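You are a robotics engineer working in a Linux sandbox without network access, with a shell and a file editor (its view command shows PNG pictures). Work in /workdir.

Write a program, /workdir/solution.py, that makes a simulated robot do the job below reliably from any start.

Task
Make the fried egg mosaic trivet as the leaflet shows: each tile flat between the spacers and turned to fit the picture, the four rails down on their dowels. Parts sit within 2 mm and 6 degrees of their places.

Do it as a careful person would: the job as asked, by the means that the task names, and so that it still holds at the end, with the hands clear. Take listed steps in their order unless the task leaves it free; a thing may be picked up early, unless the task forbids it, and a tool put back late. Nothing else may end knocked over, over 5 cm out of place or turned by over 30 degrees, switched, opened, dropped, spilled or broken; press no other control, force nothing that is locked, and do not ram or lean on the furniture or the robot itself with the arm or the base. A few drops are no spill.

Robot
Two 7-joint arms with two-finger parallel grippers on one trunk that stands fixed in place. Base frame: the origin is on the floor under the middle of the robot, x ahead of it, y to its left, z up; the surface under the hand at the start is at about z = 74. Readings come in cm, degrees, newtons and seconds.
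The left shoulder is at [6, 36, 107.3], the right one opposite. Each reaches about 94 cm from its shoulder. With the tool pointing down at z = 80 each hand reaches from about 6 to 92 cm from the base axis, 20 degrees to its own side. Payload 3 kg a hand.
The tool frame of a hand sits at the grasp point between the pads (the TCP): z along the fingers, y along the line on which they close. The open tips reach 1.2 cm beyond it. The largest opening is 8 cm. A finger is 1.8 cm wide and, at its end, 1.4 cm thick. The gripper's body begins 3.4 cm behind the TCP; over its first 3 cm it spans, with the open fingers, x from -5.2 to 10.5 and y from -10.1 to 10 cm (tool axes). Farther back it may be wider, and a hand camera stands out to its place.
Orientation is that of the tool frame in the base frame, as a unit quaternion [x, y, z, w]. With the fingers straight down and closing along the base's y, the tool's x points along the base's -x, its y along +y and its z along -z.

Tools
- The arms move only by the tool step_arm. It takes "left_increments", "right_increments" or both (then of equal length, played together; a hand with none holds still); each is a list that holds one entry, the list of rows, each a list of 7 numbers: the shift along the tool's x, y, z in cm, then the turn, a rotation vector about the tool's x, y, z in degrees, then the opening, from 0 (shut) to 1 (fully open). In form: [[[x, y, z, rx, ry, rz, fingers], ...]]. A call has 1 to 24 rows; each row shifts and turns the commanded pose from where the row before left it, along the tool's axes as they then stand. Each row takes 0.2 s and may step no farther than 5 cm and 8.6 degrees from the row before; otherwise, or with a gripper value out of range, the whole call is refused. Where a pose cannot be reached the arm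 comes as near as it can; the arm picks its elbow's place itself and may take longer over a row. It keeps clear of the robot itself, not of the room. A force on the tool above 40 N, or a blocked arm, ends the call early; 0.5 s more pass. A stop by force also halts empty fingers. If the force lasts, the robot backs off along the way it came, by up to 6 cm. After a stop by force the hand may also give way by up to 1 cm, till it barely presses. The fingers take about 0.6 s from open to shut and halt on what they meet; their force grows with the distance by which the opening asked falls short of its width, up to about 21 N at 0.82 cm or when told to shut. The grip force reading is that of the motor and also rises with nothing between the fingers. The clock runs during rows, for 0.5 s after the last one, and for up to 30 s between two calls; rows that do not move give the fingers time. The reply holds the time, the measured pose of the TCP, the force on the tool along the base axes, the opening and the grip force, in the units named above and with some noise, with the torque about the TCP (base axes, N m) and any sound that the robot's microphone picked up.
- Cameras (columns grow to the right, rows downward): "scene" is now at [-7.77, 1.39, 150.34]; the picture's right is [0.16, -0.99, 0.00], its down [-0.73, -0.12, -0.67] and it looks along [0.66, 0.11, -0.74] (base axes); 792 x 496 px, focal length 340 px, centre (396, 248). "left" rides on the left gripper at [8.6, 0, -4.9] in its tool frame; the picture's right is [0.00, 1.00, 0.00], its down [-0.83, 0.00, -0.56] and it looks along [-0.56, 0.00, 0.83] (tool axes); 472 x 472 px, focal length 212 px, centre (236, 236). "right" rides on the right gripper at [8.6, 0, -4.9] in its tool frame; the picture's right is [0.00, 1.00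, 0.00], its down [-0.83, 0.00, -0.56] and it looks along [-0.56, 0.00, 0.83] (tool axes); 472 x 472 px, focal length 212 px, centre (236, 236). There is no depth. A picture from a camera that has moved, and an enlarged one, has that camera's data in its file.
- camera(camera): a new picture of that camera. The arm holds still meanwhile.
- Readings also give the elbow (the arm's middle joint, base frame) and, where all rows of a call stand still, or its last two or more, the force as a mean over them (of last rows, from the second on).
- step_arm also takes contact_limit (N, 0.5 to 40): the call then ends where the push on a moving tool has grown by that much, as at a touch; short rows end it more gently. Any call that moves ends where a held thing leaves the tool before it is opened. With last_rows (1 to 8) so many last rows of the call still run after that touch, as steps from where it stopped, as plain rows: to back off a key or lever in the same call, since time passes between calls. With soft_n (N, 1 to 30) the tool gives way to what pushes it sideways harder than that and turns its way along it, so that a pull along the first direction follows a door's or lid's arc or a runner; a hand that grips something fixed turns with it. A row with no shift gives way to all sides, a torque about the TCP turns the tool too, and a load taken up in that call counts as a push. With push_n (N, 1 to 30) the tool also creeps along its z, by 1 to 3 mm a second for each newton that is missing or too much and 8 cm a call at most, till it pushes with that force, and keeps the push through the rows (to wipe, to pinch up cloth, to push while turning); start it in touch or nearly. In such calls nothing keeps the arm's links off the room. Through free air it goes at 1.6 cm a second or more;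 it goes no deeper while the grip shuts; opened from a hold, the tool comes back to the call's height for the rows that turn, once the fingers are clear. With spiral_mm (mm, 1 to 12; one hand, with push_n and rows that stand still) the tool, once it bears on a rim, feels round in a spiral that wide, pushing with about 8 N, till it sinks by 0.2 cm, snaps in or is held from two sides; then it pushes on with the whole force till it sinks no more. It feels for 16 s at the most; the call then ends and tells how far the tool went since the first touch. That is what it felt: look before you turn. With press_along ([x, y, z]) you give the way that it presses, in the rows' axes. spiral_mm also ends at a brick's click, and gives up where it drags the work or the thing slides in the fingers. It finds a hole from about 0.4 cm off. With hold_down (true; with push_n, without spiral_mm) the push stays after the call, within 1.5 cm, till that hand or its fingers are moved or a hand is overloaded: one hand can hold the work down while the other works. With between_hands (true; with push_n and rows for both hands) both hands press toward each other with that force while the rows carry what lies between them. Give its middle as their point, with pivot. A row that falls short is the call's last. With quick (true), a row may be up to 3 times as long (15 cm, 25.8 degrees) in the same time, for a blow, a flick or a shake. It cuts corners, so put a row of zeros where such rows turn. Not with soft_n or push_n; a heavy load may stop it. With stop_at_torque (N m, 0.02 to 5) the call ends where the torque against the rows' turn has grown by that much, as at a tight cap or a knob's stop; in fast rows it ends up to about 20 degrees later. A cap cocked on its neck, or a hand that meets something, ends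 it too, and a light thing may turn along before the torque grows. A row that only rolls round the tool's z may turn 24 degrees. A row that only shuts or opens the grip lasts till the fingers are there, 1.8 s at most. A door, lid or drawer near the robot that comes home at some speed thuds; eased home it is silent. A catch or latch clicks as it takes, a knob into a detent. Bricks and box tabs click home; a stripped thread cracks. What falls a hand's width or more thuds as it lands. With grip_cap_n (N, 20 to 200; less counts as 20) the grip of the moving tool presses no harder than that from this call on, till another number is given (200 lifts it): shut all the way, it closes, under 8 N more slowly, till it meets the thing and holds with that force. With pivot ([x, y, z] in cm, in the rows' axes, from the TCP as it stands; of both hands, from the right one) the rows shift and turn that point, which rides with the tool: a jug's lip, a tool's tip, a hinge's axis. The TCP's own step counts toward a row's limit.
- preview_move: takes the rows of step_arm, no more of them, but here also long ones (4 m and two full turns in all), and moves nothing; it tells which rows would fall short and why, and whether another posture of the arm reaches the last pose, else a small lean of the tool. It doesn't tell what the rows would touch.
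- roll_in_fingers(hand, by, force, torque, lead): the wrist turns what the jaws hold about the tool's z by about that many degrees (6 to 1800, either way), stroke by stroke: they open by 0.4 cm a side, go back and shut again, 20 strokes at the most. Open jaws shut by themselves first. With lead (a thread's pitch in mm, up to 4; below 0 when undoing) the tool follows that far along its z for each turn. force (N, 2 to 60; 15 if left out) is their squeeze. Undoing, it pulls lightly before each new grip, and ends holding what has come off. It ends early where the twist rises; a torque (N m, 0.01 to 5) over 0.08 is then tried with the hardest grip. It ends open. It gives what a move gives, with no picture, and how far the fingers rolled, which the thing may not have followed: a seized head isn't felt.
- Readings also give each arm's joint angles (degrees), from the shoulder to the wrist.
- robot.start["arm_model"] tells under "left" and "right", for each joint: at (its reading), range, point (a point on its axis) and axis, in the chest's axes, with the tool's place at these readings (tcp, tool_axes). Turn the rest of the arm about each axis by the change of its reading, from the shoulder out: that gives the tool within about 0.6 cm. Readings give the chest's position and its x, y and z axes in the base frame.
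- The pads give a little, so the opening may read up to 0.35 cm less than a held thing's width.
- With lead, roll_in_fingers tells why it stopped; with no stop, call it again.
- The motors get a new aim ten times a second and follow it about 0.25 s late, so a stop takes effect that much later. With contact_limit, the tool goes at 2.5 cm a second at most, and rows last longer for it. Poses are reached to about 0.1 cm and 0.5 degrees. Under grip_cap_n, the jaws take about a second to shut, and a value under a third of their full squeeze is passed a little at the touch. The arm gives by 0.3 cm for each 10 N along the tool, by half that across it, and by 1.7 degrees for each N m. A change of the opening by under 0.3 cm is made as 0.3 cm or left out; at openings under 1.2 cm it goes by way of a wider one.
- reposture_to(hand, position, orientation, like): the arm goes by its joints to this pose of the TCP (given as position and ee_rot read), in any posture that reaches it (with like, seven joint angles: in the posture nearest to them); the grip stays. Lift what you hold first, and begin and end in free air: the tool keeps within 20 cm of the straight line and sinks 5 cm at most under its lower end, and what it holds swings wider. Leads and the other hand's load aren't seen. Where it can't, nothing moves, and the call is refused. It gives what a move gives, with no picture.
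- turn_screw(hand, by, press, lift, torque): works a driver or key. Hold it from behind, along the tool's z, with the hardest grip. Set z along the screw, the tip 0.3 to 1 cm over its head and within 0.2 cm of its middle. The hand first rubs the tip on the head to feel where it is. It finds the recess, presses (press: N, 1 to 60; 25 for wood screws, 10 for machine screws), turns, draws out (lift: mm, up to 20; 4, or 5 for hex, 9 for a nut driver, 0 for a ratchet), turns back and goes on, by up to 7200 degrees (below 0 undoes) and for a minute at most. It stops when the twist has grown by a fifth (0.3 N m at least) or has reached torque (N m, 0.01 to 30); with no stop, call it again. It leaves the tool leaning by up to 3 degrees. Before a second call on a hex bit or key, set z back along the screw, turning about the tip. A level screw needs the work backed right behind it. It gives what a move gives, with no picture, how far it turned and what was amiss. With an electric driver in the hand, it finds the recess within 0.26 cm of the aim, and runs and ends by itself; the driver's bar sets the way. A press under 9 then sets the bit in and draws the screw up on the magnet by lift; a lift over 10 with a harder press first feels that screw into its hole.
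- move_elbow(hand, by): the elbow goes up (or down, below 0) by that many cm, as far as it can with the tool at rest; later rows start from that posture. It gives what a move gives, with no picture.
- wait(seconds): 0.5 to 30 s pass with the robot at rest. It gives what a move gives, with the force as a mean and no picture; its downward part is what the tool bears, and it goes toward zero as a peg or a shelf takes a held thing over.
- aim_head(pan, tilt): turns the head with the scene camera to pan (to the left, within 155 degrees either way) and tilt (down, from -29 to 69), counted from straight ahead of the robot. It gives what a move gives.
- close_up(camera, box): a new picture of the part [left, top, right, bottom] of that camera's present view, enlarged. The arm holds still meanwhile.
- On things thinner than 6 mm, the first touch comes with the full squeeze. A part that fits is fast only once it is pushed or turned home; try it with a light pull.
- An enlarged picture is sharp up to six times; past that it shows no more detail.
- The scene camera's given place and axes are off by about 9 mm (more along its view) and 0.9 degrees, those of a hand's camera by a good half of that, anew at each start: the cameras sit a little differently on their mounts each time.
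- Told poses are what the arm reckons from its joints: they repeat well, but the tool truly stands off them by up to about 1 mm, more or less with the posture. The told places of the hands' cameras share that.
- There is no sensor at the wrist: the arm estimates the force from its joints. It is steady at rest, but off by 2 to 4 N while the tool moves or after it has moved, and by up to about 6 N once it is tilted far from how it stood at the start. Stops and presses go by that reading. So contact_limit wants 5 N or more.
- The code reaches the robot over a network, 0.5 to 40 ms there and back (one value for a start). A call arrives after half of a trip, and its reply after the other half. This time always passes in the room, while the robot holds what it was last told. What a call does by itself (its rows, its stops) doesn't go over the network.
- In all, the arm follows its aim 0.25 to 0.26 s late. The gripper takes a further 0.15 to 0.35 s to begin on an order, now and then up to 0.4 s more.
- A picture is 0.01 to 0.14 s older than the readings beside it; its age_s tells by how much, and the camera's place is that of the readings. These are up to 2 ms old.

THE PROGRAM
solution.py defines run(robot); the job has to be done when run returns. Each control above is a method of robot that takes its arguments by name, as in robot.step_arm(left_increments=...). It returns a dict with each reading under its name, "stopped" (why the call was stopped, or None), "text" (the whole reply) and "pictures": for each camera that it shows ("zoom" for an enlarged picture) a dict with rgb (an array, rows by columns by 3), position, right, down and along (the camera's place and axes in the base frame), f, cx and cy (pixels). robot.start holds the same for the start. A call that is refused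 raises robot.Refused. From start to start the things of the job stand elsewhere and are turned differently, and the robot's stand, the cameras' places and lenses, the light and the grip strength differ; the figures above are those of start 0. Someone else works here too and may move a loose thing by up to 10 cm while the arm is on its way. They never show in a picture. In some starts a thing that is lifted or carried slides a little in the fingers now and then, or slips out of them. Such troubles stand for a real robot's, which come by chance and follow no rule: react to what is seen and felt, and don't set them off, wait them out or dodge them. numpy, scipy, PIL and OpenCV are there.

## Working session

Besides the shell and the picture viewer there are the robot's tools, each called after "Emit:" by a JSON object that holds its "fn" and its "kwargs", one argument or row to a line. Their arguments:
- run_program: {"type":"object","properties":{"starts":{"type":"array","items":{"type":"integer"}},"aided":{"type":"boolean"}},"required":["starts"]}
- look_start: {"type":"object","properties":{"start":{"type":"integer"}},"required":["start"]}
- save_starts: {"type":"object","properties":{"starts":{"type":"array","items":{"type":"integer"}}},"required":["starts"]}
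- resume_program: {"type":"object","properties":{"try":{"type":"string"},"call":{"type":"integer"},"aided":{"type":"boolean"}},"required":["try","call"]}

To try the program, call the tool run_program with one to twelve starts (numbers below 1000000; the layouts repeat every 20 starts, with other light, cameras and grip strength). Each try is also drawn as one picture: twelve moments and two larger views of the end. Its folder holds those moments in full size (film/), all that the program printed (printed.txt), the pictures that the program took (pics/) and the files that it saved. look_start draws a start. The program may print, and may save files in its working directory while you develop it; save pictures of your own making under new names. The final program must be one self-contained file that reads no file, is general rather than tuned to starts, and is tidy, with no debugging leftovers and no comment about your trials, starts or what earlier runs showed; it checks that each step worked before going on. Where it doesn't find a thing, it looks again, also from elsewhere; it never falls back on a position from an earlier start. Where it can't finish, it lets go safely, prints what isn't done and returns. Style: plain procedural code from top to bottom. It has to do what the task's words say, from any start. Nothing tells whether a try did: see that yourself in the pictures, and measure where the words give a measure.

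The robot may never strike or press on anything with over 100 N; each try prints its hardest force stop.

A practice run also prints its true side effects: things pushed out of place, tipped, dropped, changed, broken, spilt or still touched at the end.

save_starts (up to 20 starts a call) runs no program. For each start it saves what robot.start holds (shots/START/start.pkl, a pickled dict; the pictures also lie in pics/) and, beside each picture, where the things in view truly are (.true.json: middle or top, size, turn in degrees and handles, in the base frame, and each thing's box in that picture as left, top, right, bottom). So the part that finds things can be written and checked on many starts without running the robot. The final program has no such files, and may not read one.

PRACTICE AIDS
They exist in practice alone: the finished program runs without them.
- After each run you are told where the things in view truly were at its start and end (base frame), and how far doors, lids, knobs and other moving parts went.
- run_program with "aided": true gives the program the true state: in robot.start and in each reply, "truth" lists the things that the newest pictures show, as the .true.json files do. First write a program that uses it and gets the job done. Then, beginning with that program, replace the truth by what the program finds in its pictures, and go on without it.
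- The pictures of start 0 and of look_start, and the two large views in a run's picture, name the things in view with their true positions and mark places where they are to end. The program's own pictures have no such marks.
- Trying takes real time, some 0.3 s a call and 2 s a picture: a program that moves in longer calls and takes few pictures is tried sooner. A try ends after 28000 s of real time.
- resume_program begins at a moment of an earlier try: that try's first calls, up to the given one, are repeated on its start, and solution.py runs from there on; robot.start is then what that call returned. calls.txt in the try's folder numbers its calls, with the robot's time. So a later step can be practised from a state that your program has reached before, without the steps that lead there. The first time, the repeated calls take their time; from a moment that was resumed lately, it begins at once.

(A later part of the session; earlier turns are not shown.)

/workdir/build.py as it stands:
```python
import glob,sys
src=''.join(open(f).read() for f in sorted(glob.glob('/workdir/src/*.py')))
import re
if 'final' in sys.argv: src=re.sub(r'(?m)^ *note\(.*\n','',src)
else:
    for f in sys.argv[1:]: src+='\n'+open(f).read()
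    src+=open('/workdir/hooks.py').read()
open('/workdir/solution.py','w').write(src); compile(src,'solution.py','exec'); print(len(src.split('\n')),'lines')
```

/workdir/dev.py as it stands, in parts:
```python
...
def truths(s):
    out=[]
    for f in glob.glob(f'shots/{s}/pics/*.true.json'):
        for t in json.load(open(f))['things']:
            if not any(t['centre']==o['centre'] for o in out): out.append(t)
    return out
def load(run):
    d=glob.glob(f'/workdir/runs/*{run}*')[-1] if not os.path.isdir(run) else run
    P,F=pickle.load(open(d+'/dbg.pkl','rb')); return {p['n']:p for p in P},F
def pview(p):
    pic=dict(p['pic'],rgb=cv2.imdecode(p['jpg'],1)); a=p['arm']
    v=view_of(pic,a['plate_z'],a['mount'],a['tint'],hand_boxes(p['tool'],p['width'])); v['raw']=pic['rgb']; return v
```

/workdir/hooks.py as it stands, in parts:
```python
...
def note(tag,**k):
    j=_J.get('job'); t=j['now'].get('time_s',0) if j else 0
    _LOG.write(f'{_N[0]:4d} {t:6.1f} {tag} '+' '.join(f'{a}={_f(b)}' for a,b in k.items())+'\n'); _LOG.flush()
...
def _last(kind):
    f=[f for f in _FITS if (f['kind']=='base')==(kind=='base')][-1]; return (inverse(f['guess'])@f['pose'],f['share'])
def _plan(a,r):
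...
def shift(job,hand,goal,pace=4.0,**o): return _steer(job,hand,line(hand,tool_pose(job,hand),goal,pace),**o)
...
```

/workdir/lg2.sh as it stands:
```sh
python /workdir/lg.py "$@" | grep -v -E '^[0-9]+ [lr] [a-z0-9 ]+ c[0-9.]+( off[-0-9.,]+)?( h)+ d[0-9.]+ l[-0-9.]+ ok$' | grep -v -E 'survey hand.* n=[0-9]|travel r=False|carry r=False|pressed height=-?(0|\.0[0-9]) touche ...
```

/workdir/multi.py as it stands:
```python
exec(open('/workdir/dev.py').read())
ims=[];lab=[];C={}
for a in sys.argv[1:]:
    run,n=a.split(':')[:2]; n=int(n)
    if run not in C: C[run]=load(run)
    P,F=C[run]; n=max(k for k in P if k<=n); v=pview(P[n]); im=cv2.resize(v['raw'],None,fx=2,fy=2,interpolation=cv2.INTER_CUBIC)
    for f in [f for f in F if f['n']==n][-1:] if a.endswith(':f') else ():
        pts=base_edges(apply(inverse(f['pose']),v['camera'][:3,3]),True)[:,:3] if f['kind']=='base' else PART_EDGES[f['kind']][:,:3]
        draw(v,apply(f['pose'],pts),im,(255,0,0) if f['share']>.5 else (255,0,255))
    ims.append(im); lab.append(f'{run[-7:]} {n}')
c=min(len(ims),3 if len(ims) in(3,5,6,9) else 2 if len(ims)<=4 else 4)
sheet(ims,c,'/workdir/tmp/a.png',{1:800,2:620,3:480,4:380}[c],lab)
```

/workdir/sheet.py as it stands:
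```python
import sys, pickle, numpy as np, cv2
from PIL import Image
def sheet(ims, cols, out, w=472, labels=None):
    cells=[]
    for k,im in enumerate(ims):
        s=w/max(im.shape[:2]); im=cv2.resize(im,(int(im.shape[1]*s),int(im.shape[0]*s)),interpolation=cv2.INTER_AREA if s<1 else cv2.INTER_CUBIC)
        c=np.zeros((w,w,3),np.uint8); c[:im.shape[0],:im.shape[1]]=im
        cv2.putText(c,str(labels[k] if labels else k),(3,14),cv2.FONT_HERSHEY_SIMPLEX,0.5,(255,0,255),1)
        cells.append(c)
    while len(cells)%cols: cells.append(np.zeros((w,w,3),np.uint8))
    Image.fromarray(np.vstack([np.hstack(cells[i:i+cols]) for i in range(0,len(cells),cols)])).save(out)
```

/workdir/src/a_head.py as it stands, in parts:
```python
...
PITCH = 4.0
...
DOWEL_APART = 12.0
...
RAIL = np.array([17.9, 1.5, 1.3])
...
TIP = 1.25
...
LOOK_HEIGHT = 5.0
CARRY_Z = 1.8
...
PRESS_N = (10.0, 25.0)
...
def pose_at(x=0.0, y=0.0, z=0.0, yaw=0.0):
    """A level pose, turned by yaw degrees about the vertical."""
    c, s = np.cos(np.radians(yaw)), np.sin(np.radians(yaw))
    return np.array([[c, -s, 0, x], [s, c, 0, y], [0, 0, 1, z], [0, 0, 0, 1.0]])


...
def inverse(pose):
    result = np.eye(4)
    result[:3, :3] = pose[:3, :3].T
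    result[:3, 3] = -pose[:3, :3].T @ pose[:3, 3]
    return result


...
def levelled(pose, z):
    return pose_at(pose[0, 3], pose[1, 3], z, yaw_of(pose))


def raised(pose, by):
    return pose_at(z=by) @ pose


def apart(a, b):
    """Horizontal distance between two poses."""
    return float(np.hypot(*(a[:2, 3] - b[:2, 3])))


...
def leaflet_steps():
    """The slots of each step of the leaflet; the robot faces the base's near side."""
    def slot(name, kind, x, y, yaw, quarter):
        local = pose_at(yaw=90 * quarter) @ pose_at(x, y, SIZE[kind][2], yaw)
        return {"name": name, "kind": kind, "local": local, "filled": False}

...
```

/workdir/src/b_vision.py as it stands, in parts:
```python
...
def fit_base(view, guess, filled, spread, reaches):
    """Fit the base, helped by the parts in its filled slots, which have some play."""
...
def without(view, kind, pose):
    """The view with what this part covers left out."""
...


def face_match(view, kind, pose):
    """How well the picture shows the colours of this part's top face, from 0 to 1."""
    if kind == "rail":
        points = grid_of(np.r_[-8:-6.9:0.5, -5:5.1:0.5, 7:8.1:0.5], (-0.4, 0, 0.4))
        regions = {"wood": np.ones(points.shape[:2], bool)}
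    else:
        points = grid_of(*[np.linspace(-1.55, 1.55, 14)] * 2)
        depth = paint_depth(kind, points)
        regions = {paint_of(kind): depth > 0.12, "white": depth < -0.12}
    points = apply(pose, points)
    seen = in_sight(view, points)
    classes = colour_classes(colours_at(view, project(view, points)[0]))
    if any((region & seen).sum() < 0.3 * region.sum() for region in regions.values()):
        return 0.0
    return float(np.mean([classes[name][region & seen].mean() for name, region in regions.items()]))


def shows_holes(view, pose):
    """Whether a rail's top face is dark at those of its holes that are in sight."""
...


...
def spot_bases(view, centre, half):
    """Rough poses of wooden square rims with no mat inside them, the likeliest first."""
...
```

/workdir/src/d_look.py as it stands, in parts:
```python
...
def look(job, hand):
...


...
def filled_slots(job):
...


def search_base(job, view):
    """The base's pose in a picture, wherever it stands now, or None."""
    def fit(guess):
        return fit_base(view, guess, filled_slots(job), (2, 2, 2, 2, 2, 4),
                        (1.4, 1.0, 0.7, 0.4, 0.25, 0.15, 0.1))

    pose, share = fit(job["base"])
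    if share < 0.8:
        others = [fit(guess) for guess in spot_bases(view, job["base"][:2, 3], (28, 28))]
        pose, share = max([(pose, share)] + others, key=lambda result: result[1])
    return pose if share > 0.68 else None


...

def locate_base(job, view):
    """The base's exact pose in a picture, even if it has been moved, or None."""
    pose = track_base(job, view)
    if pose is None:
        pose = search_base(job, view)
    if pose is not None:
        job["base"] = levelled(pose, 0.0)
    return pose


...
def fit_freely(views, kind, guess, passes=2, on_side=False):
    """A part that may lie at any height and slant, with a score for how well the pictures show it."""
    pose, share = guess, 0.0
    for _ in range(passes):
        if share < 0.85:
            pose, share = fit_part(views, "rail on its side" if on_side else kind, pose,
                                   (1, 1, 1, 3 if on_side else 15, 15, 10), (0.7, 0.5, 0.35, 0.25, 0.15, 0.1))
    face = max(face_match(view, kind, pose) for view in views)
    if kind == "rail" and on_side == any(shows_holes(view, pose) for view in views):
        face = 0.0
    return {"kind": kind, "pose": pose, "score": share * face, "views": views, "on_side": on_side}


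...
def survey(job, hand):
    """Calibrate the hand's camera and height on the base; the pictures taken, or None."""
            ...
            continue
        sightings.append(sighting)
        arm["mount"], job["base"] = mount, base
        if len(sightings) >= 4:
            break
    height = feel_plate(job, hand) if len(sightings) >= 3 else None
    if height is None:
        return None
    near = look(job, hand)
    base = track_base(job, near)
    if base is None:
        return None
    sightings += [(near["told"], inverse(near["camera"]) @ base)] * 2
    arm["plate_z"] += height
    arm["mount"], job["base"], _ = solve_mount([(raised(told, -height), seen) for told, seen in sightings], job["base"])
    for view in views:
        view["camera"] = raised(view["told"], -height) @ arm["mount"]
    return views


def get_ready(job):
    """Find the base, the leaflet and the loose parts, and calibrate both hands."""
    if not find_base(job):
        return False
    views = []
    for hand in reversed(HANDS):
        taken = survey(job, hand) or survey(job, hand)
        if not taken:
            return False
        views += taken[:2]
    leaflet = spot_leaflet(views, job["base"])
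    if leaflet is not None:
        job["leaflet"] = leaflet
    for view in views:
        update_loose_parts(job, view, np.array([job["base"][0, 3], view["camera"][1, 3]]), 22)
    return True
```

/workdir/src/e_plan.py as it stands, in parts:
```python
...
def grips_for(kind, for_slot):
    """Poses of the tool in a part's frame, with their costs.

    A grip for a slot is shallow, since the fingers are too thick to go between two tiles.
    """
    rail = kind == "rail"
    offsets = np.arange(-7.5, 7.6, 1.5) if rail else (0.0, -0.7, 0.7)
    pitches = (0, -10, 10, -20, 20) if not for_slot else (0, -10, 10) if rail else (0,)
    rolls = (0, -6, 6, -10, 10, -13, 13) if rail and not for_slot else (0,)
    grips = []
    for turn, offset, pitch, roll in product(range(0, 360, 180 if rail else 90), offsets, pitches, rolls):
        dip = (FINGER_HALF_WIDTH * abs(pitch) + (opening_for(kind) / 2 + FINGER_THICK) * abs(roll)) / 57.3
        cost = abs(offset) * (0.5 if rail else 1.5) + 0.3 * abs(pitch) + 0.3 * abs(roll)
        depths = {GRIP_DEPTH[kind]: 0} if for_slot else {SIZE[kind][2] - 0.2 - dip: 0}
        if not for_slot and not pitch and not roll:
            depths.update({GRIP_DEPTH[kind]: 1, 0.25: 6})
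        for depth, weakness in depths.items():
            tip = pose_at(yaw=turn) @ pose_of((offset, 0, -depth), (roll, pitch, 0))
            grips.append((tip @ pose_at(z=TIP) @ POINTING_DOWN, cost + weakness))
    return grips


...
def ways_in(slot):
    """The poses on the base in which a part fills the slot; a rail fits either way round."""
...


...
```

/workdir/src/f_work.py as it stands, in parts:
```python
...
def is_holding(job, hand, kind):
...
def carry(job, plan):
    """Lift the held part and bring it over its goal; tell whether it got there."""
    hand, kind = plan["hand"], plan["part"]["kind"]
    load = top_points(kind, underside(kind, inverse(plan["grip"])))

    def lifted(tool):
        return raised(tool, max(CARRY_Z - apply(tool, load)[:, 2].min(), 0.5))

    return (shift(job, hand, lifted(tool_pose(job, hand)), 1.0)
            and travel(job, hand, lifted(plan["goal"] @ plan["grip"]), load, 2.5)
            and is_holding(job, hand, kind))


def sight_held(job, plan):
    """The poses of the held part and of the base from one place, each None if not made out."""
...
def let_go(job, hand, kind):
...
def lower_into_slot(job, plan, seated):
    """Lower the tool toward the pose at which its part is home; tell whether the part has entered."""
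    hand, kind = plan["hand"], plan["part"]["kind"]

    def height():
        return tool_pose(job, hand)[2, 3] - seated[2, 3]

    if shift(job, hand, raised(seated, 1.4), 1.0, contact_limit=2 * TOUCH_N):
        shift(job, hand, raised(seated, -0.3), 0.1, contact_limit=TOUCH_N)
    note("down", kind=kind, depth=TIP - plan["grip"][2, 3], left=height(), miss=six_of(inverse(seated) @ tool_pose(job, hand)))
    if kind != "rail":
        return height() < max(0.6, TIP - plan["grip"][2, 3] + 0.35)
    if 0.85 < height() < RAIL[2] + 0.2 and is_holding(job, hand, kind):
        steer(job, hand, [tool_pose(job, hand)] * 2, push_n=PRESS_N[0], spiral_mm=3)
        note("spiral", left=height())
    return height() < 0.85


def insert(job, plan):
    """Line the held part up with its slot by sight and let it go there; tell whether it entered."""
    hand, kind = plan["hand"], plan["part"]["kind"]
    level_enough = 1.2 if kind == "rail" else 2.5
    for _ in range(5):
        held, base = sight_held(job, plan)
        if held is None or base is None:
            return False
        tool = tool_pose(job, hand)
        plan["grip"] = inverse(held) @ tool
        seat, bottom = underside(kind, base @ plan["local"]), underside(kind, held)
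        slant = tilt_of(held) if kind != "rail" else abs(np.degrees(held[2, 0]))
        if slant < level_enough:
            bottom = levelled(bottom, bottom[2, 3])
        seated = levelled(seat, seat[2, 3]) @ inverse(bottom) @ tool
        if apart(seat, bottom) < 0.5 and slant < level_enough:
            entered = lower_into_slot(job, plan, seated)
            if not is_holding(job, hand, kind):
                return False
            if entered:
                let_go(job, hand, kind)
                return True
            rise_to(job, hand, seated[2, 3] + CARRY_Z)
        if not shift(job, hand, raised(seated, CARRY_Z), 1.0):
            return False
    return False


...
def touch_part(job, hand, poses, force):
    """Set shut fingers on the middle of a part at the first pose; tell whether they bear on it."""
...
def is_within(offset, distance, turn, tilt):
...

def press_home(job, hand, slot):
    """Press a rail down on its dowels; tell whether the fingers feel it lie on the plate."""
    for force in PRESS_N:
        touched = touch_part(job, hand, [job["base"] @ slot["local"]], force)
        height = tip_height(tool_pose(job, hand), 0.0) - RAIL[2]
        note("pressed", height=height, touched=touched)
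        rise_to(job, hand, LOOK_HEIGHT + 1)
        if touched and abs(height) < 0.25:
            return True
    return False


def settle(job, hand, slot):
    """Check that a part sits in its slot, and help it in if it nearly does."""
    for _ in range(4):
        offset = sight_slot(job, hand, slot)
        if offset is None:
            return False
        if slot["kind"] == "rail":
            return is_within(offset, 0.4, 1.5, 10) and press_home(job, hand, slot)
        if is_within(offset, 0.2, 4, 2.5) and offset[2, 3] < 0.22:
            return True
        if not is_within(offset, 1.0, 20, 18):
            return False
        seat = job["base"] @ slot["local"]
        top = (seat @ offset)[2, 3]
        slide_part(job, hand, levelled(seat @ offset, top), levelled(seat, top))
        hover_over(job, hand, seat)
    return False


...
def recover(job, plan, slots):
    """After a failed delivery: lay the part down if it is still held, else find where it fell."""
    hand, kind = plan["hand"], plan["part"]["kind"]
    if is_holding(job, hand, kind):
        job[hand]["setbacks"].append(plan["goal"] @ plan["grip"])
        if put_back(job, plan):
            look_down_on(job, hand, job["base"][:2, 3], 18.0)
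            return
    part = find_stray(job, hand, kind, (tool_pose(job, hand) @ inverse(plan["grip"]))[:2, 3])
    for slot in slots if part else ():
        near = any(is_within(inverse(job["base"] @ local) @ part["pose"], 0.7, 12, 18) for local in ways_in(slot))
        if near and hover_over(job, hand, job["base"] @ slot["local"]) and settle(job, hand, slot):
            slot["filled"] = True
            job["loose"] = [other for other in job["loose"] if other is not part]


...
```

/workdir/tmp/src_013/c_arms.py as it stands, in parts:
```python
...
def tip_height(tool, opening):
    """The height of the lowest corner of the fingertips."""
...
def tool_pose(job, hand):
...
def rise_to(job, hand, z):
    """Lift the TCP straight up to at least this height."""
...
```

View /workdir/tmp/a.png

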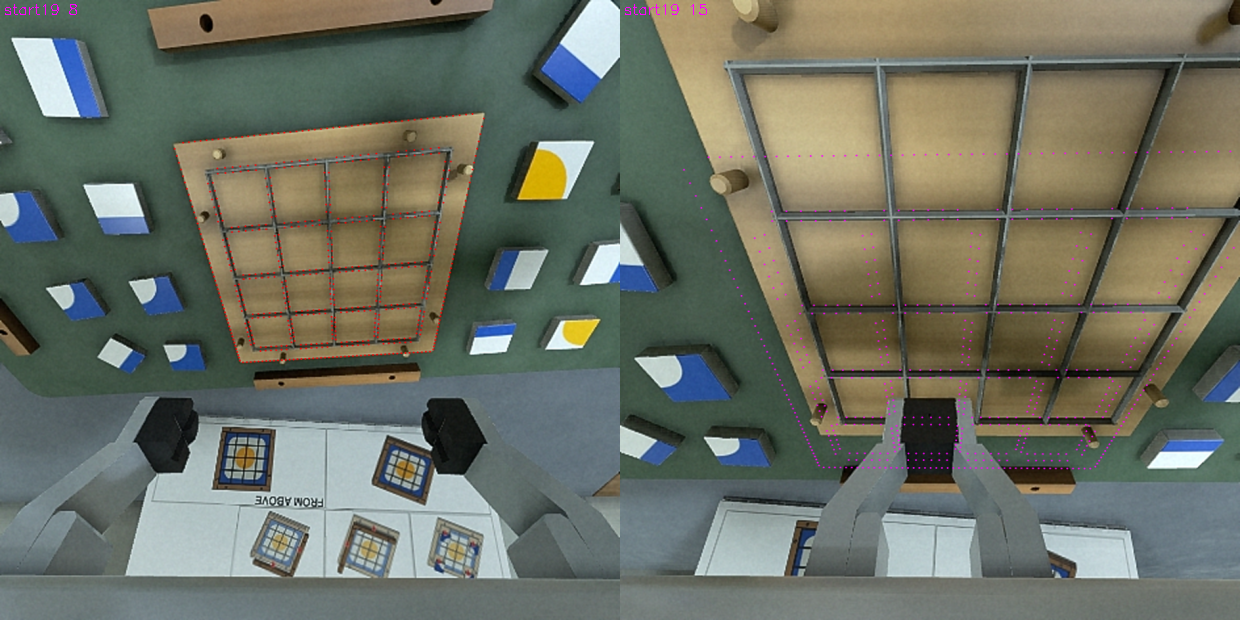

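```bash
cd /workdir && cat > t_alias.py <<'EOF'
exec(open('/workdir/dev.py').read())
out=[];T=0
for d in sys.argv[1:]:
    P,F=load(d); best={}
    for f in F:
        if f['kind']=='base' and f['share']>best.get(f['n'],{'share':0.68})['share']: best[f['n']]=f
    for n,f in list(best.items())[:60]:
        if n not in P: continue
        p=P[n]; v=pview(p); filled=[s for st in leaflet_steps() for s in st if s['name'] in p['filled']]
        held=[g for g in F if g['n'] in(n,n-1) and g.get('spread')==(0.3,)]
        if held:
            if held[0]['kind']!='rail': v=pview(P[n-1]); v=hv=dict(v)
            v=without(v,held[0]['kind'],held[0]['pose'])
        t=time.time()
        sh=[fit_base(v,f['pose']@pose_at(*s),filled,(0.2,0.2,0.1,0.3,0.3,0.5),(0.2,0.1))[1] for s in((0,0),(4,0),(-4,0),(0,4),(0,-4))]
        T+=time.time()-t
        out.append((sh[0]-max(sh[1:]),d[-7:],n,round(sh[0],2)))
out.sort(); print(len(out),T/len(out)); print([(round(float(a),2),b,c,float(e)) for a,b,c,e in out[:12]]); print(np.percentile([o[0] for o in out],[5,25,50]))
EOF
python t_alias.py runs/019_start19 runs/019_start8 runs/019_start15 runs/019_start17 runs/018_start14 runs/018_start6
```

```text
352 0.14935557341033762
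[(-0.14, 'start19', 15, 0.86), (0.06, 'start15', 32, 0.84), (0.08, 'start15', 60, 0.66), (0.08, '_start6', 74, 0.7), (0.08, '_start6', 30, 0.87), (0.09, 'start15', 15, 0.84), (0.1, '_start6', 15, 0.92), (0.11, '_start8', 30, 1.0), (0.11, '_start8', 15, 0.98), (0.11, 'start17', 58, 0.8), (0.12, 'start19', 30, 0.97), (0.12, '_start8', 58, 0.81)]
[0.15022251 0.24427554 0.3375012 ]
```

```bash
cd /workdir && python - <<'EOF'
def sub(path, old, new, count=1):
    s=open(path).read()
    assert old in s, (path, old[:60])
    open(path,'w').write(s.replace(old,new,count))
s=open('src/d_look.py').read()
a=s.index('def search_base'); b=s.index('def locate_base')
s=s[:a]+'''def best_base_fit(job, view, fits):
    """The pose of the best fit, or None if it is poor.

    The grid repeats, so a fit may be whole cells off; the cells beside it are tried as well.
    """
    pose, share = max(fits, key=lambda fit: fit[1])
    while share > 0.55:
        beside = [fit_base(view, pose @ pose_at(*step), filled_slots(job), (0.2, 0.2, 0.1, 0.3, 0.3, 0.5), (0.2, 0.1))
                  for step in ((PITCH, 0), (-PITCH, 0), (0, PITCH), (0, -PITCH))]
        other = max(beside, key=lambda fit: fit[1])
        if other[1] < share + 0.03:
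            break
        pose, share = other
    return pose if share > 0.68 else None


def search_base(job, view):
    """The base's pose in a picture, wherever it stands now, or None."""
    def fit(guess):
        return fit_base(view, guess, filled_slots(job), (2, 2, 2, 2, 2, 4),
                        (1.4, 1.0, 0.7, 0.4, 0.25, 0.15, 0.1))

    fits = [fit(job["base"])]
    if fits[0][1] < 0.8:
        fits += [fit(guess) for guess in spot_bases(view, job["base"][:2, 3], (28, 28))]
    return best_base_fit(job, view, fits)


def track_base(job, view):
    """The base's exact pose in a picture if it is still about where it was, else None."""
    fits = [fit_base(view, job["base"], filled_slots(job), (0.3, 0.3, 0.1, 0.3, 0.3, 1.0), reaches)
            for reaches in ((0.7, 0.4, 0.25, 0.15, 0.1), (0.25, 0.15, 0.1, 0.1))]
    pose = best_base_fit(job, view, fits)
    if pose is not None:
        job["base"] = levelled(pose, 0.0)
    return pose


'''+s[b:]
open('src/d_look.py','w').write(s)
sub('src/d_look.py','''    near = look(job, hand)
    base = track_base(job, near)
    if base is None:
        return None
''','''    near, touched = look(job, hand), job["base"]
    base = track_base(job, near)
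    if base is None or apart(base, touched) > 0.6:
        return None
''')
sub('src/d_look.py','''        taken = survey(job, hand) or survey(job, hand)
''','''        taken = survey(job, hand) or survey(job, hand) or survey(job, hand)
''')
sub('src/d_look.py','''    if kind == "rail" and on_side == any(shows_holes(view, pose) for view in views):
        face = 0.0
''','''    if kind == "rail":
        holes = any(shows_holes(view, pose) for view in views)
        face *= not holes if on_side else holes or share > 0.75
''')
sub('src/e_plan.py','''        cost = abs(offset) * (0.5 if rail else 1.5) + 0.3 * abs(pitch) + 0.3 * abs(roll)
''','''        cost = abs(offset) * (0.5 if rail else 1.5) + 0.3 * abs(pitch) + 0.3 * abs(roll)
        cost += 1.5 * max(0.0, abs(offset) - 3) * for_slot
''')
sub('src/f_work.py','''    if 0.85 < height() < RAIL[2] + 0.2 and is_holding(job, hand, kind):
''','''    if 0.85 < height() < RAIL[2] + 0.2 and depth < 1.0 and is_holding(job, hand, kind):
''')
sub('src/f_work.py','''        return height() < max(0.6, TIP - plan["grip"][2, 3] + 0.35)
''','''        return height() < max(0.6, depth + 0.35)
''')
sub('src/f_work.py','''    hand, kind = plan["hand"], plan["part"]["kind"]

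    def height():''','''    hand, kind, depth = plan["hand"], plan["part"]["kind"], TIP - plan["grip"][2, 3]

    def height():''')
sub('src/f_work.py','''    level_enough = 1.2 if kind == "rail" else 2.5
    for _ in range(5):
        held, base = sight_held(job, plan)
        if held is None or base is None:
            return False
''','''    level_enough, tries = 1.2 if kind == "rail" else 2.5, 0
    for _ in range(5):
        held, base = sight_held(job, plan)
        if held is None or base is None:
            return False
''')
sub('src/f_work.py','''            entered = lower_into_slot(job, plan, seated)
            if not is_holding(job, hand, kind):
                return False
            if entered:
                let_go(job, hand, kind)
                return True
            rise_to(job, hand, seated[2, 3] + CARRY_Z)
''','''            if lower_into_slot(job, plan, seated) and is_holding(job, hand, kind):
                let_go(job, hand, kind)
                return True
            tries += 1
            shift(job, hand, raised(tool_pose(job, hand), 0.4), 0.2)
            rise_to(job, hand, seated[2, 3] + CARRY_Z)
            if tries == 2 or not is_holding(job, hand, kind):
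                return False
''')
s=open('src/f_work.py').read()
a=s.index('def press_home'); b=s.index('def settle')
s=s[:a]+'''def press_home(job, hand, slot):
    """Press a rail down on its dowels; tell whether the fingers feel it lie on the plate."""
    def is_down(along, force):
        touched = touch_part(job, hand, [job["base"] @ slot["local"] @ pose_at(along)], force)
        height = tip_height(tool_pose(job, hand), 0.0) - RAIL[2]
        note("pressed", height=height, touched=touched)
        rise_to(job, hand, LOOK_HEIGHT + 1)
        return touched and height < 0.17

    if is_down(0, PRESS_N[0]):
        return True
    for along in (-DOWEL_APART / 2, DOWEL_APART / 2):
        is_down(along, PRESS_N[1])
    return is_down(0, PRESS_N[0])


'''+s[b:]
s=s.replace('''    for slot in slots if part else ():
        near = any(is_within(inverse(job["base"] @ local) @ part["pose"], 0.7, 12, 18) for local in ways_in(slot))
        if near and hover_over''','''    for slot in slots:
        likely = slot is plan["slot"] if part is None else any(
            is_within(inverse(job["base"] @ local) @ part["pose"], 0.7, 12, 18) for local in ways_in(slot))
        if likely and hover_over''')
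open('src/f_work.py','w').write(s)
EOF
python t_stray.py 019_start19:406:rail 019_start19:408:rail 015_start4:16:rail 015_start4:233:rail 015_start4:79:rail; python build.py; sed -n '/^def insert/,/^def hover/p' src/f_work.py
```

```text
019_start19:406:rail [404, 406] (array([55.6 ,  4.38,  1.36,  4.49,  0.48,  3.19]), np.float64(4.5), np.float64(0.89), False) 2.5
019_start19:408:rail [406, 408] (array([55.5 ,  4.43,  1.31,  2.17, -0.03,  2.89]), np.float64(2.2), np.float64(0.81), False) 2.8
015_start4:16:rail [14, 16] (array([74.92, 33.85,  0.33, -2.33,  0.78, -1.91]), np.float64(2.5), np.float64(0.91), True) 4.2
015_start4:233:rail [231, 233] (array([71.23,  4.84,  0.  , -7.37, -0.2 ,  5.34]), np.float64(7.4), np.float64(0.78), False) 1.4
015_start4:79:rail [77, 79] None 2.6
1878 lines
def insert(job, plan):
    """Line the held part up with its slot by sight and let it go there; tell whether it entered."""
    hand, kind = plan["hand"], plan["part"]["kind"]
    level_enough, tries = 1.2 if kind == "rail" else 2.5, 0
    for _ in range(5):
        held, base = sight_held(job, plan)
        if held is None or base is None:
            return False
        tool = tool_pose(job, hand)
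        plan["grip"] = inverse(held) @ tool
        seat, bottom = underside(kind, base @ plan["local"]), underside(kind, held)
        slant = tilt_of(held) if kind != "rail" else abs(np.degrees(held[2, 0]))
        if slant < level_enough:
            bottom = levelled(bottom, bottom[2, 3])
        seated = levelled(seat, seat[2, 3]) @ inverse(bottom) @ tool
        if apart(seat, bottom) < 0.5 and slant < level_enough:
            if lower_into_slot(job, plan, seated) and is_holding(job, hand, kind):
                let_go(job, hand, kind)
                return True
            tries += 1
            shift(job, hand, raised(tool_pose(job, hand), 0.4), 0.2)
            rise_to(job, hand, seated[2, 3] + CARRY_Z)
            if tries == 2 or not is_holding(job, hand, kind):
                return False
        if not shift(job, hand, raised(seated, CARRY_Z), 1.0):
            return False
    return False


def hover_over(job, hand, pose):
```

```bash
cd /workdir && python - <<'EOF'
s=open('src/f_work.py').read()
a=s.index('def press_home'); b=s.index('def settle')
s=s[:a]+'''def press_home(job, hand, slot):
    """Press a rail down on its dowels; tell whether the fingers feel it lie on the plate."""
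    def height_under_press(along, force):
        touched = touch_part(job, hand, [job["base"] @ slot["local"] @ pose_at(along)], force)
        height = tip_height(tool_pose(job, hand), 0.0) - RAIL[2]
        note("pressed", height=height, touched=touched)
        rise_to(job, hand, LOOK_HEIGHT + 1)
        return height if touched else np.inf

    if height_under_press(0, PRESS_N[0]) < 0.15:
        return True
    for along in (-DOWEL_APART / 2, DOWEL_APART / 2):
        height_under_press(along, PRESS_N[1])
    return height_under_press(0, PRESS_N[0]) < 0.25


'''+s[b:]
open('src/f_work.py','w').write(s)
EOF
python build.py
```

```text
1878 lines
```

Emit:
{"fn": "run_program", "kwargs": {
  "starts": [19,18]
}}

```text
start 19: the program ran to its end; ended at 623 s after 450 calls; force stops 0; side effects: none; picture: runs/020_start19/film.png
truly, at the start (base frame, cm): trivet base middle [57.7, 12.8, 75.9], turned -87.0 degrees; yolk tile middle [43.0, 35.0, 75.2], turned -87.0 degrees; edge tile middle [58.4, 28.3, 75.2], turned -180.0 degrees; edge tile middle [52.5, -3.0, 75.2], turned -91.0 degrees; corner tile middle [60.0, -2.6, 75.2], turned 7.0 degrees; frame rail middle [42.7, 12.0, 75.4], turned -87.0 degrees; yolk tile middle [50.5, 35.4, 75.2], turned -88.0 degrees; edge tile middle [67.1, -8.9, 75.2], turned -45.0 degrees; edge tile middle [58.0, 35.8, 75.2], turned 4.0 degrees; corner tile middle [60.4, -10.1, 75.2], turned 8.0 degrees; frame rail middle [70.9, 13.5, 75.4], turned -87.0 degrees; yolk tile middle [50.9, 27.9, 75.2], turned 89.0 degrees; edge tile middle [46.9, -11.1, 75.2], turned 107.0 degrees; edge tile middle [45.0, -3.4, 75.2], turned -3.0 degrees; corner tile middle [52.9, -10.5, 75.2], turned 2.0 degrees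; frame rail middle [54.0, 44.1, 75.4], turned 3.0 degrees
truly, at the end (base frame, cm): trivet base middle [58.4, 15.7, 75.9], turned -87.0 degrees; yolk tile middle [56.5, 13.7, 76.4], turned -177.0 degrees; edge tile middle [64.3, 18.1, 76.4], turned -87.0 degrees; edge tile middle [52.6, 13.4, 76.4], turned 93.0 degrees; corner tile middle [52.8, 9.4, 76.4], turned -177.0 degrees; frame rail middle [49.5, 14.4, 76.6], turned -86.0 degrees; yolk tile middle [60.3, 17.9, 76.4], turned 4.0 degrees; edge tile middle [56.8, 9.7, 76.4], turned -176.0 degrees; edge tile middle [56.1, 21.7, 76.4], turned 4.0 degrees; corner tile middle [64.1, 22.1, 76.4], turned 3.0 degrees; frame rail middle [70.9, 13.5, 75.4], turned -87.0 degrees; yolk tile middle [60.6, 13.9, 76.4], turned -87.0 degrees; edge tile middle [60.8, 9.9, 76.4], turned -177.0 degrees; edge tile middle [52.3, 17.4, 76.4], turned 94.0 degrees; corner tile middle [64.8, 10.1, 76.4], turned -87.0 degrees; frame rail middle [67.4, 17.1, 76.6], turned -87.0 degrees
Not in place: left rail.

start 18: the program ran to its end; ended at 645 s after 488 calls; force stops 0; side effects: none; picture: runs/020_start18/film.png
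truly, at the start (base frame, cm): trivet base middle [62.4, -3.6, 75.9], turned -89.0 degrees; yolk tile middle [48.4, 19.1, 75.2], turned -89.0 degrees; edge tile middle [63.5, 12.0, 75.2], turned 178.0 degrees; edge tile middle [56.7, -19.2, 75.2], turned -93.0 degrees; corner tile middle [64.2, -19.0, 75.2], turned 5.0 degrees; frame rail middle [47.4, -3.9, 75.4], turned -89.0 degrees; yolk tile middle [55.9, 19.3, 75.2], turned -90.0 degrees; edge tile middle [71.9, -26.4, 75.2], turned -88.0 degrees; edge tile middle [63.4, 19.5, 75.2], turned 2.0 degrees; corner tile middle [64.4, -26.5, 75.2], turned 6.0 degrees; frame rail middle [75.6, -3.3, 75.4], turned -89.0 degrees; yolk tile middle [56.0, 11.8, 75.2], turned 87.0 degrees; edge tile middle [49.4, -26.9, 75.2], turned 179.0 degrees; edge tile middle [49.1, -17.8, 75.2], turned -84.0 degrees; corner tile middle [58.1, -25.8, 75.2], turned -2.0 degrees; frame rail middle [59.7, 27.9, 75.4], turned 1.0 degrees
truly, at the end (base frame, cm): trivet base middle [62.4, -3.6, 75.9], turned -89.0 degrees; yolk tile middle [64.5, -5.6, 76.4], turned -89.0 degrees; edge tile middle [60.6, -9.6, 76.4], turned -179.0 degrees; edge tile middle [60.3, 2.4, 76.4], turned 2.0 degrees; corner tile middle [56.6, -9.7, 76.4], turned -179.0 degrees; frame rail middle [53.4, -4.5, 76.6], turned -89.0 degrees; yolk tile middle [60.5, -5.6, 76.4], turned -179.0 degrees; edge tile middle [64.3, 2.5, 76.4], turned 1.0 degrees; edge tile middle [64.6, -9.5, 76.4], turned -179.0 degrees; corner tile middle [68.6, -9.4, 76.4], turned -89.0 degrees; frame rail middle [71.4, -2.6, 76.6], turned -89.0 degrees; yolk tile middle [64.4, -1.6, 76.4], turned 1.0 degrees; edge tile middle [68.4, -1.4, 76.4], turned -89.0 degrees; edge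 tile middle [56.5, -5.7, 76.4], turned 91.0 degrees; corner tile middle [68.3, 2.6, 76.4], turned 1.0 degrees; frame rail middle [61.5, 5.4, 76.6], turned 1.0 degrees
The trivet is finished.
```

```bash
cd /workdir; sh lg2.sh '020_*' | grep -v "plan_direct r=None" | cut -c1-160; grep -h "survey hand" runs/020_start19/log.txt | cut -c1-130
```

```text
== 020_start18
    30 get_ready r=True leaflet=[83.31 -7.07 -1.40 0 0 -7.00] kinds=cccceeeeeeeerrrryyyy
31 l far left yolk c.42
    38 STOP why=in row 4 (left hand): the held thing left the tool at=[56.06 11.79 79.41] F=[.70 -1.30 -1.90] w=0
    44 spot_stray centre=[56.06 11.79] r=[55.92 11.52 -.23 -2.60 2.13 87.02] score=.89 side=False truth=()
45 l far left yolk c.01 HELDheld=([-.04 -.10 .03 -.15 .06 .58], 1.00) base=([0 -.01 0 -.02 -.02 .04], .68) d.51 l.01 ok
63 l near left yolk c.66 HELDheld=([-.08 .10 .14 .58 .71 .92], .90) base=([0 0 0 -.06 -.04 .06], .58) d.62 l.09 ok
81 l near right yolk c.64 HELDheld=([.05 .03 -.01 .29 .24 .10], 1.00) base=([0 0 0 -.05 .03 0], .50) d.47 l0 ok
99 l far right yolk c2.33
    106 take r=False
    112 spot_stray centre=[48.31 19.13] r=[54.74 14.46 -.23 -.31 -.41 -85.54] score=1.00 side=False truth=()
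113 l far right yolk c1.74 HELDheld=([.12 -.07 .01 -.52 -.32 .08], 1.00) base=([.01 0 0 .02 .02 .03], .52) d.49 l.49 ok
136 r far edge 1 c.45 HELDheld=([.09 -.15 -.02 .03 -.18 .09], .97) base=([.01 -.01 .01 -.10 -.01 .07], .51) d.46 l0 ok
154 r left edge 1 c.64 HELDheld=([.03 -.12 .02 .35 -.38 .05], 1.00) base=([.01 .02 .02 -.21 -.05 .11], .48) d.50 l.01 ok
172 r far edge 2 c1.88 HELDheld=([.09 -.03 -.10 .14 .12 -.14], .99) base=([.01 0 .05 -.02 .17 .06], .27) d.38 l.41 ok
190 r left edge 2 c2.14 HELDheld=([.02 -.14 .04 .63 .22 .09], .98) base=([0 .02 -.03 .28 -.07 .21], .44) d.52 l.55 ok
211 r near edge 1 c.58
    219 STOP why=in row 10 (right hand): the held thing left the tool at=[52.48 -12.48 79.48] F=[-.70 -.80 -1.60] w=0
    225 spot_stray centre=[52.48 -12.48] r=[51.84 -13.42 .55 5.29 -22.14 -20.62] score=1.00 side=False truth=()
    226 plan_relay hand=right to=[48.82 -19.97 -.30 0 0 136.35] part=[51.84 -13.42] grip=[-.70 0 1.00 0 0 180] cost=12.49
242 r near edge 1 c.02 HELDheld=([-.08 -.12 -.26 .40 -.35 .57], .99) base=([-.01 .01 .01 .01 .02 .09], .45) d.22 l0 ok
262 l right edge 2 c1.06 HELDheld=([.06 -.04 -.03 .26 -.09 .04], .99) base=([.02 .02 -.01 -.12 .12 .18], .42) d.45 l-.01 ok
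280 l near edge 2 c2.22 HELDheld=([-.01 -.02 .13 .27 -.13 -.17], .97) base=([.07 .01 .03 .13 .07 .08], .27) d.61 l.62 ok
298 l right edge 1 c2.17 HELDheld=([.14 0 .04 .04 -.10 -.18], .97) base=([0 -.04 .04 -.04 -.27 -.08], .33) d.52 l.49 ok
321 r far left corner c3.19 off.70,0 HELDheld=([.05 -.08 .14 -.97 -.31 -.09], 1.00) base=([.01 -.05 -.01 .04 .04 .31], .47) d.62 l.61 ok
339 r near left corner c3.20 off.70,0 HELDheld=([-.14 -.03 -.08 -.29 -.06 -.07], 1.00) base=([0 -.01 -.03 -.05 .25 -.04], .52) d.40 l.37 ok
357 r near right corner c3.26 off.70,0 HELDheld=([-.05 .06 .08 -.22 -.09 -.09], 1.00) base=([0 .01 -.01 -.02 .03 .10], .33) d.56 l.57 ok
375 r far right corner c3.12 off0,-.70 HELDheld=([.08 .25 .02 .06 .06 -.04], 1.00) base=([0 .03 -.02 -.12 -.15 .06], .39) d.50 l.53 ok
396 r near rail c1.96 HELDheld=([-.04 -.05 -.06 .58 -.03 -.14], .96) base=([0 -.01 -.01 -.04 .14 .02], .44) d.64 l.23 ok
416 r right rail c2.44 HELDheld=([-.05 .07 .07 -.24 -.11 .12], .91) base=([0 -.02 .02 .13 -.07 .06], .44) d.77 l.36 ok
441 l left rail c2.14 HELDheld=([.01 .01 0 .47 .09 -.03], .98) base=([.01 .01 0 -.09 -.06 .12], .48) d.70 l.22 SLOT[.06 -.11 -.17 -.57 -.47 0] share=.94 face=1.
463 r far rail c9.18
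    464 plan_relay hand=right to=[64.64 -19.44 .10 0 0 1.21] part=[75.50 -3.29] grip=[0 .22 .59 -10 0 0] cost=8.98
 HELDheld=([.02 -.01 -.02 -.16 -.03 .25], .92) base=([0 -.03 .02 0 -.05 .04], .55) d.68 l.31 ok
    488 end real=797.96
== 020_start19
    15 survey hand=right n=None mount=[.03 .27 .13 .02 -.33 -.08] z=76.00 base=[57.72 12.86 0 0 0 3.10]
    43 get_ready r=True leaflet=[80.50 11.49 -1.40 0 0 -6.00] kinds=cccceeeeeeeerrrryyyy
62 l near left yolk c.57 HELDheld=([-.07 -.20 .09 .47 -.18 .71], .90) base=([0 0 .01 .01 -.01 .01], .60) d.57 l.04 ok
80 l near right yolk c.65 HELDheld=([-.09 -.09 0 .34 .16 .72], .94) base=([0 0 0 .02 -.02 -.01], .56) d.48 l-.01 ok
    97 plan_relay r=None
    97 plan_rescue r=None
    97 plan_clearing r=(left, [50.97 27.94 -.28 -.02 .03 89.17], [1.08 1.05], 1.04)
    101 slid z=-.32 F=[-2.20 -2.50 7.10]
    107 spot_stray centre=[52.04 28.99] r=[52.00 28.83 -.21 -2.49 .24 88.72] score=.86 side=False truth=()
108 l far right yolk c3.02 HELDheld=([.05 .05 -.03 .16 -.19 -.68], .95) base=([-.01 0 0 0 -.12 .07], .57) d.45 l.46 ok
129 l far edge 1 c.38 HELDheld=([.02 .03 -.10 .43 -.02 -.21], 1.00) base=([-.01 0 0 -.06 .04 -.03], .46) d.38 l-.03 ok
147 l left edge 1 c.56 HELDheld=([.07 -.12 .02 -.19 -.13 -.32], 1.00) base=([-.04 -.01 -.01 -.04 -.18 -.08], .49) d.50 l-.03 ok
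165 l left edge 2 c1.86 HELDheld=([.02 -.03 -.02 .01 .27 -.35], .94) base=([0 -.01 0 -.04 -.05 .03], .36) d.46 l.45 ok
183 l far edge 2 c1.98 HELDheld=([.05 .06 -.03 -.23 .04 -.03], .99) base=([0 0 0 -.12 -.03 .09], .31) d.45 l.46 ok
204 l near edge 1 c.59 HELDheld=([-.03 -.09 .01 .12 .26 .40], .97) base=([-.01 -.01 .01 -.07 -.08 -.09], .34) d.49 l.22 ok
222 l right edge 1 c.75 HELDheld=([-.07 .18 -.13 -1.65 .15 -.05], 1.00) base=([0 -.01 -.01 .14 .03 .12], .37) d.36 l.06 ok
240 l near edge 2 c2.12 HELDheld=([-.27 -.09 -.03 -.32 .48 .10], .96) base=([-.01 .01 .01 -.01 .02 -.05], .38) d.45 l.45 ok
260 r right edge 2 c2.70 HELDheld=([-.04 -.09 .08 -.13 -.38 .61], .99) base=([0 .01 0 .06 .05 -.04], .29) d.56 l.59 ok
282 r near right corner c3.10 off.70,0 HELDheld=([-.08 -.09 0 -.07 -.31 -.11], .99) base=([-.01 .02 -.02 0 .04 -.03], .27) d.48 l.49 ok
300 r near left corner c3.15 off0,-.70 HELDheld=([.13 -.20 .01 .08 -.09 -.50], .99) base=([-.01 -.01 -.01 .03 -.02 -.03], .49) d.49 l.52 ok
318 r far right corner c3.58 off0,-.70 HELDheld=([-.09 -.03 .08 .03 .13 .14], .97) base=([.01 .01 -.01 -.07 -.03 -.04], .30) d.56 l.53 ok
338 l far left corner c4.15 off.70,0 HELDheld=([.01 -.05 -.02 -.50 -.21 -.03], .99) base=([0 -.03 -.01 -.06 -.05 .10], .49) d.46 l.47 ok
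359 l near rail c1.98 HELDheld=([-.01 -.06 -.03 .27 -.23 -.15], .95) base=([.03 -.04 -.02 -.12 0 .07], .36) d.67 l.27 SLOT[.09 -.03 .24 .39 -1.28 .01] share=.87
381 r right rail c2.29 HELDheld=([-.11 -.06 .10 -.16 .11 -.07], .94) base=([0 0 0 .08 .14 .10], .44) d.80 l.38 ok
406 l far rail c1.88 HELDheld=([-.10 .05 -.12 -.29 0 -.09], .92) base=([-.02 -.06 -.03 -.36 .01 .20], .37) d.58 l.18 ok
    425 plan_relay r=None
    425 plan_rescue r=None
    425 plan_clearing r=None
    432 search_mat kind=rail missing=0
    432 plan_relay r=None
    432 plan_rescue r=None
    432 plan_clearing r=None
    440 search_mat kind=rail missing=0
    440 plan_relay r=None
    440 plan_rescue r=None
    440 plan_clearing r=None
    448 search_mat kind=rail missing=0
    448 plan_relay r=None
    448 plan_rescue r=None
    448 plan_clearing r=None
    450 end real=781.83
  15   22.7 survey hand=right n=None mount=[0.03 0.27 0.13 0.02 -0.33 -0.08] z=76.00 base=[57.72 12.86 0.00 0.00 0.00 3.10]
  28   44.1 survey hand=right n=4 mount=[0.04 0.25 0.15 0.02 -0.34 -0.04] z=75.94 base=[58.42 15.83 0.00 0.00 0.00 3.55]
  43   68.0 survey hand=left n=4 mount=[0.25 -0.12 -0.39 -0.65 -0.21 -0.02] z=76.01 base=[58.50 15.74 0.00 0.00 0.00 3.43]
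```

```bash
cd /workdir && python - <<'EOF'
s=open('hooks.py').read()
s=s.replace("""    f=[f for f in _FITS if (f['kind']=='base')==(kind=='base')][-1]; return""","""    fs=[f for f in _FITS if (f['kind']=='base')==(kind=='base')]; f=fs[-1]
    if kind=='base': f=max([g for g in fs if g['n']==f['n']],key=lambda g:g['share'])
    return""")
open('hooks.py','w').write(s)
exec(open('/workdir/dev.py').read())
t=truths(19); print(len(t),sorted(set(x['name'] for x in t))); print([x for x in t if 'tile' not in x['name'] and 'rail' not in x['name']][:3])
EOF
grep -h "get_ready\|find_base" runs/0{11,13,18,19,20}_*/log.txt | cut -c12-80 | paste - - | awk '{print $3,$4,$8,$11,$12,$16}' | tr -d '[]' | head -30; python multi.py 020_start19:432 020_start19:450
```

```text
16 ['corner tile', 'edge tile', 'frame rail', 'trivet base', 'yolk tile']
[{'name': 'trivet base', 'centre': [57.7, 12.8, 75.9], 'size': [19.6, 19.6, 2.3], 'yaw': -87.0, 'tilt': 0, 'foot_top_z': [74.8, 77.1], 'box': [374, 214, 459, 282]}]
base=68.40 3.10 0.00 leaflet=89.75 -3.88 9.00
base=55.80 4.60 0.00 leaflet=74.83 -5.18 -3.00
base=64.80 2.20 0.00 leaflet=89.01 9.87 -7.00
base=67.20 -1.70 3.00 leaflet=89.51 4.24 -3.00
base=71.10 13.00 -3.00 leaflet=95.43 8.74 8.00
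base=68.40 5.20 0.00 leaflet=87.03 3.08 3.00
base=66.60 3.70 0.00 leaflet=89.55 -6.01 -10.00
base=59.40 -2.30 0.00 leaflet=81.45 2.30 7.00
base=54.60 10.60 0.00 leaflet=77.58 13.60 -5.00
base=57.30 13.90 0.00 leaflet=79.67 11.17 -2.00
base=55.20 15.40 0.00 leaflet=81.16 5.42 -7.00
base=55.80 12.70 -3.00 leaflet=81.18 17.22 2.00
base=55.20 9.40 0.00 leaflet=78.50 -3.61 12.00
base=54.90 -1.10 0.00 leaflet=78.95 -9.34 0.00
base=63.60 14.20 -3.00 leaflet=86.35 13.14 6.00
base=60.90 -1.40 3.00 leaflet=83.31 -7.06 -7.00
base=55.80 11.20 3.00 leaflet=80.72 12.55 -7.00
base=57.00 2.20 3.00 leaflet=81.10 8.78 2.00
base=60.90 -1.40 3.00 leaflet=83.31 -7.07 -7.00
base=55.80 11.20 3.00 leaflet=80.50 11.49 -6.00
```

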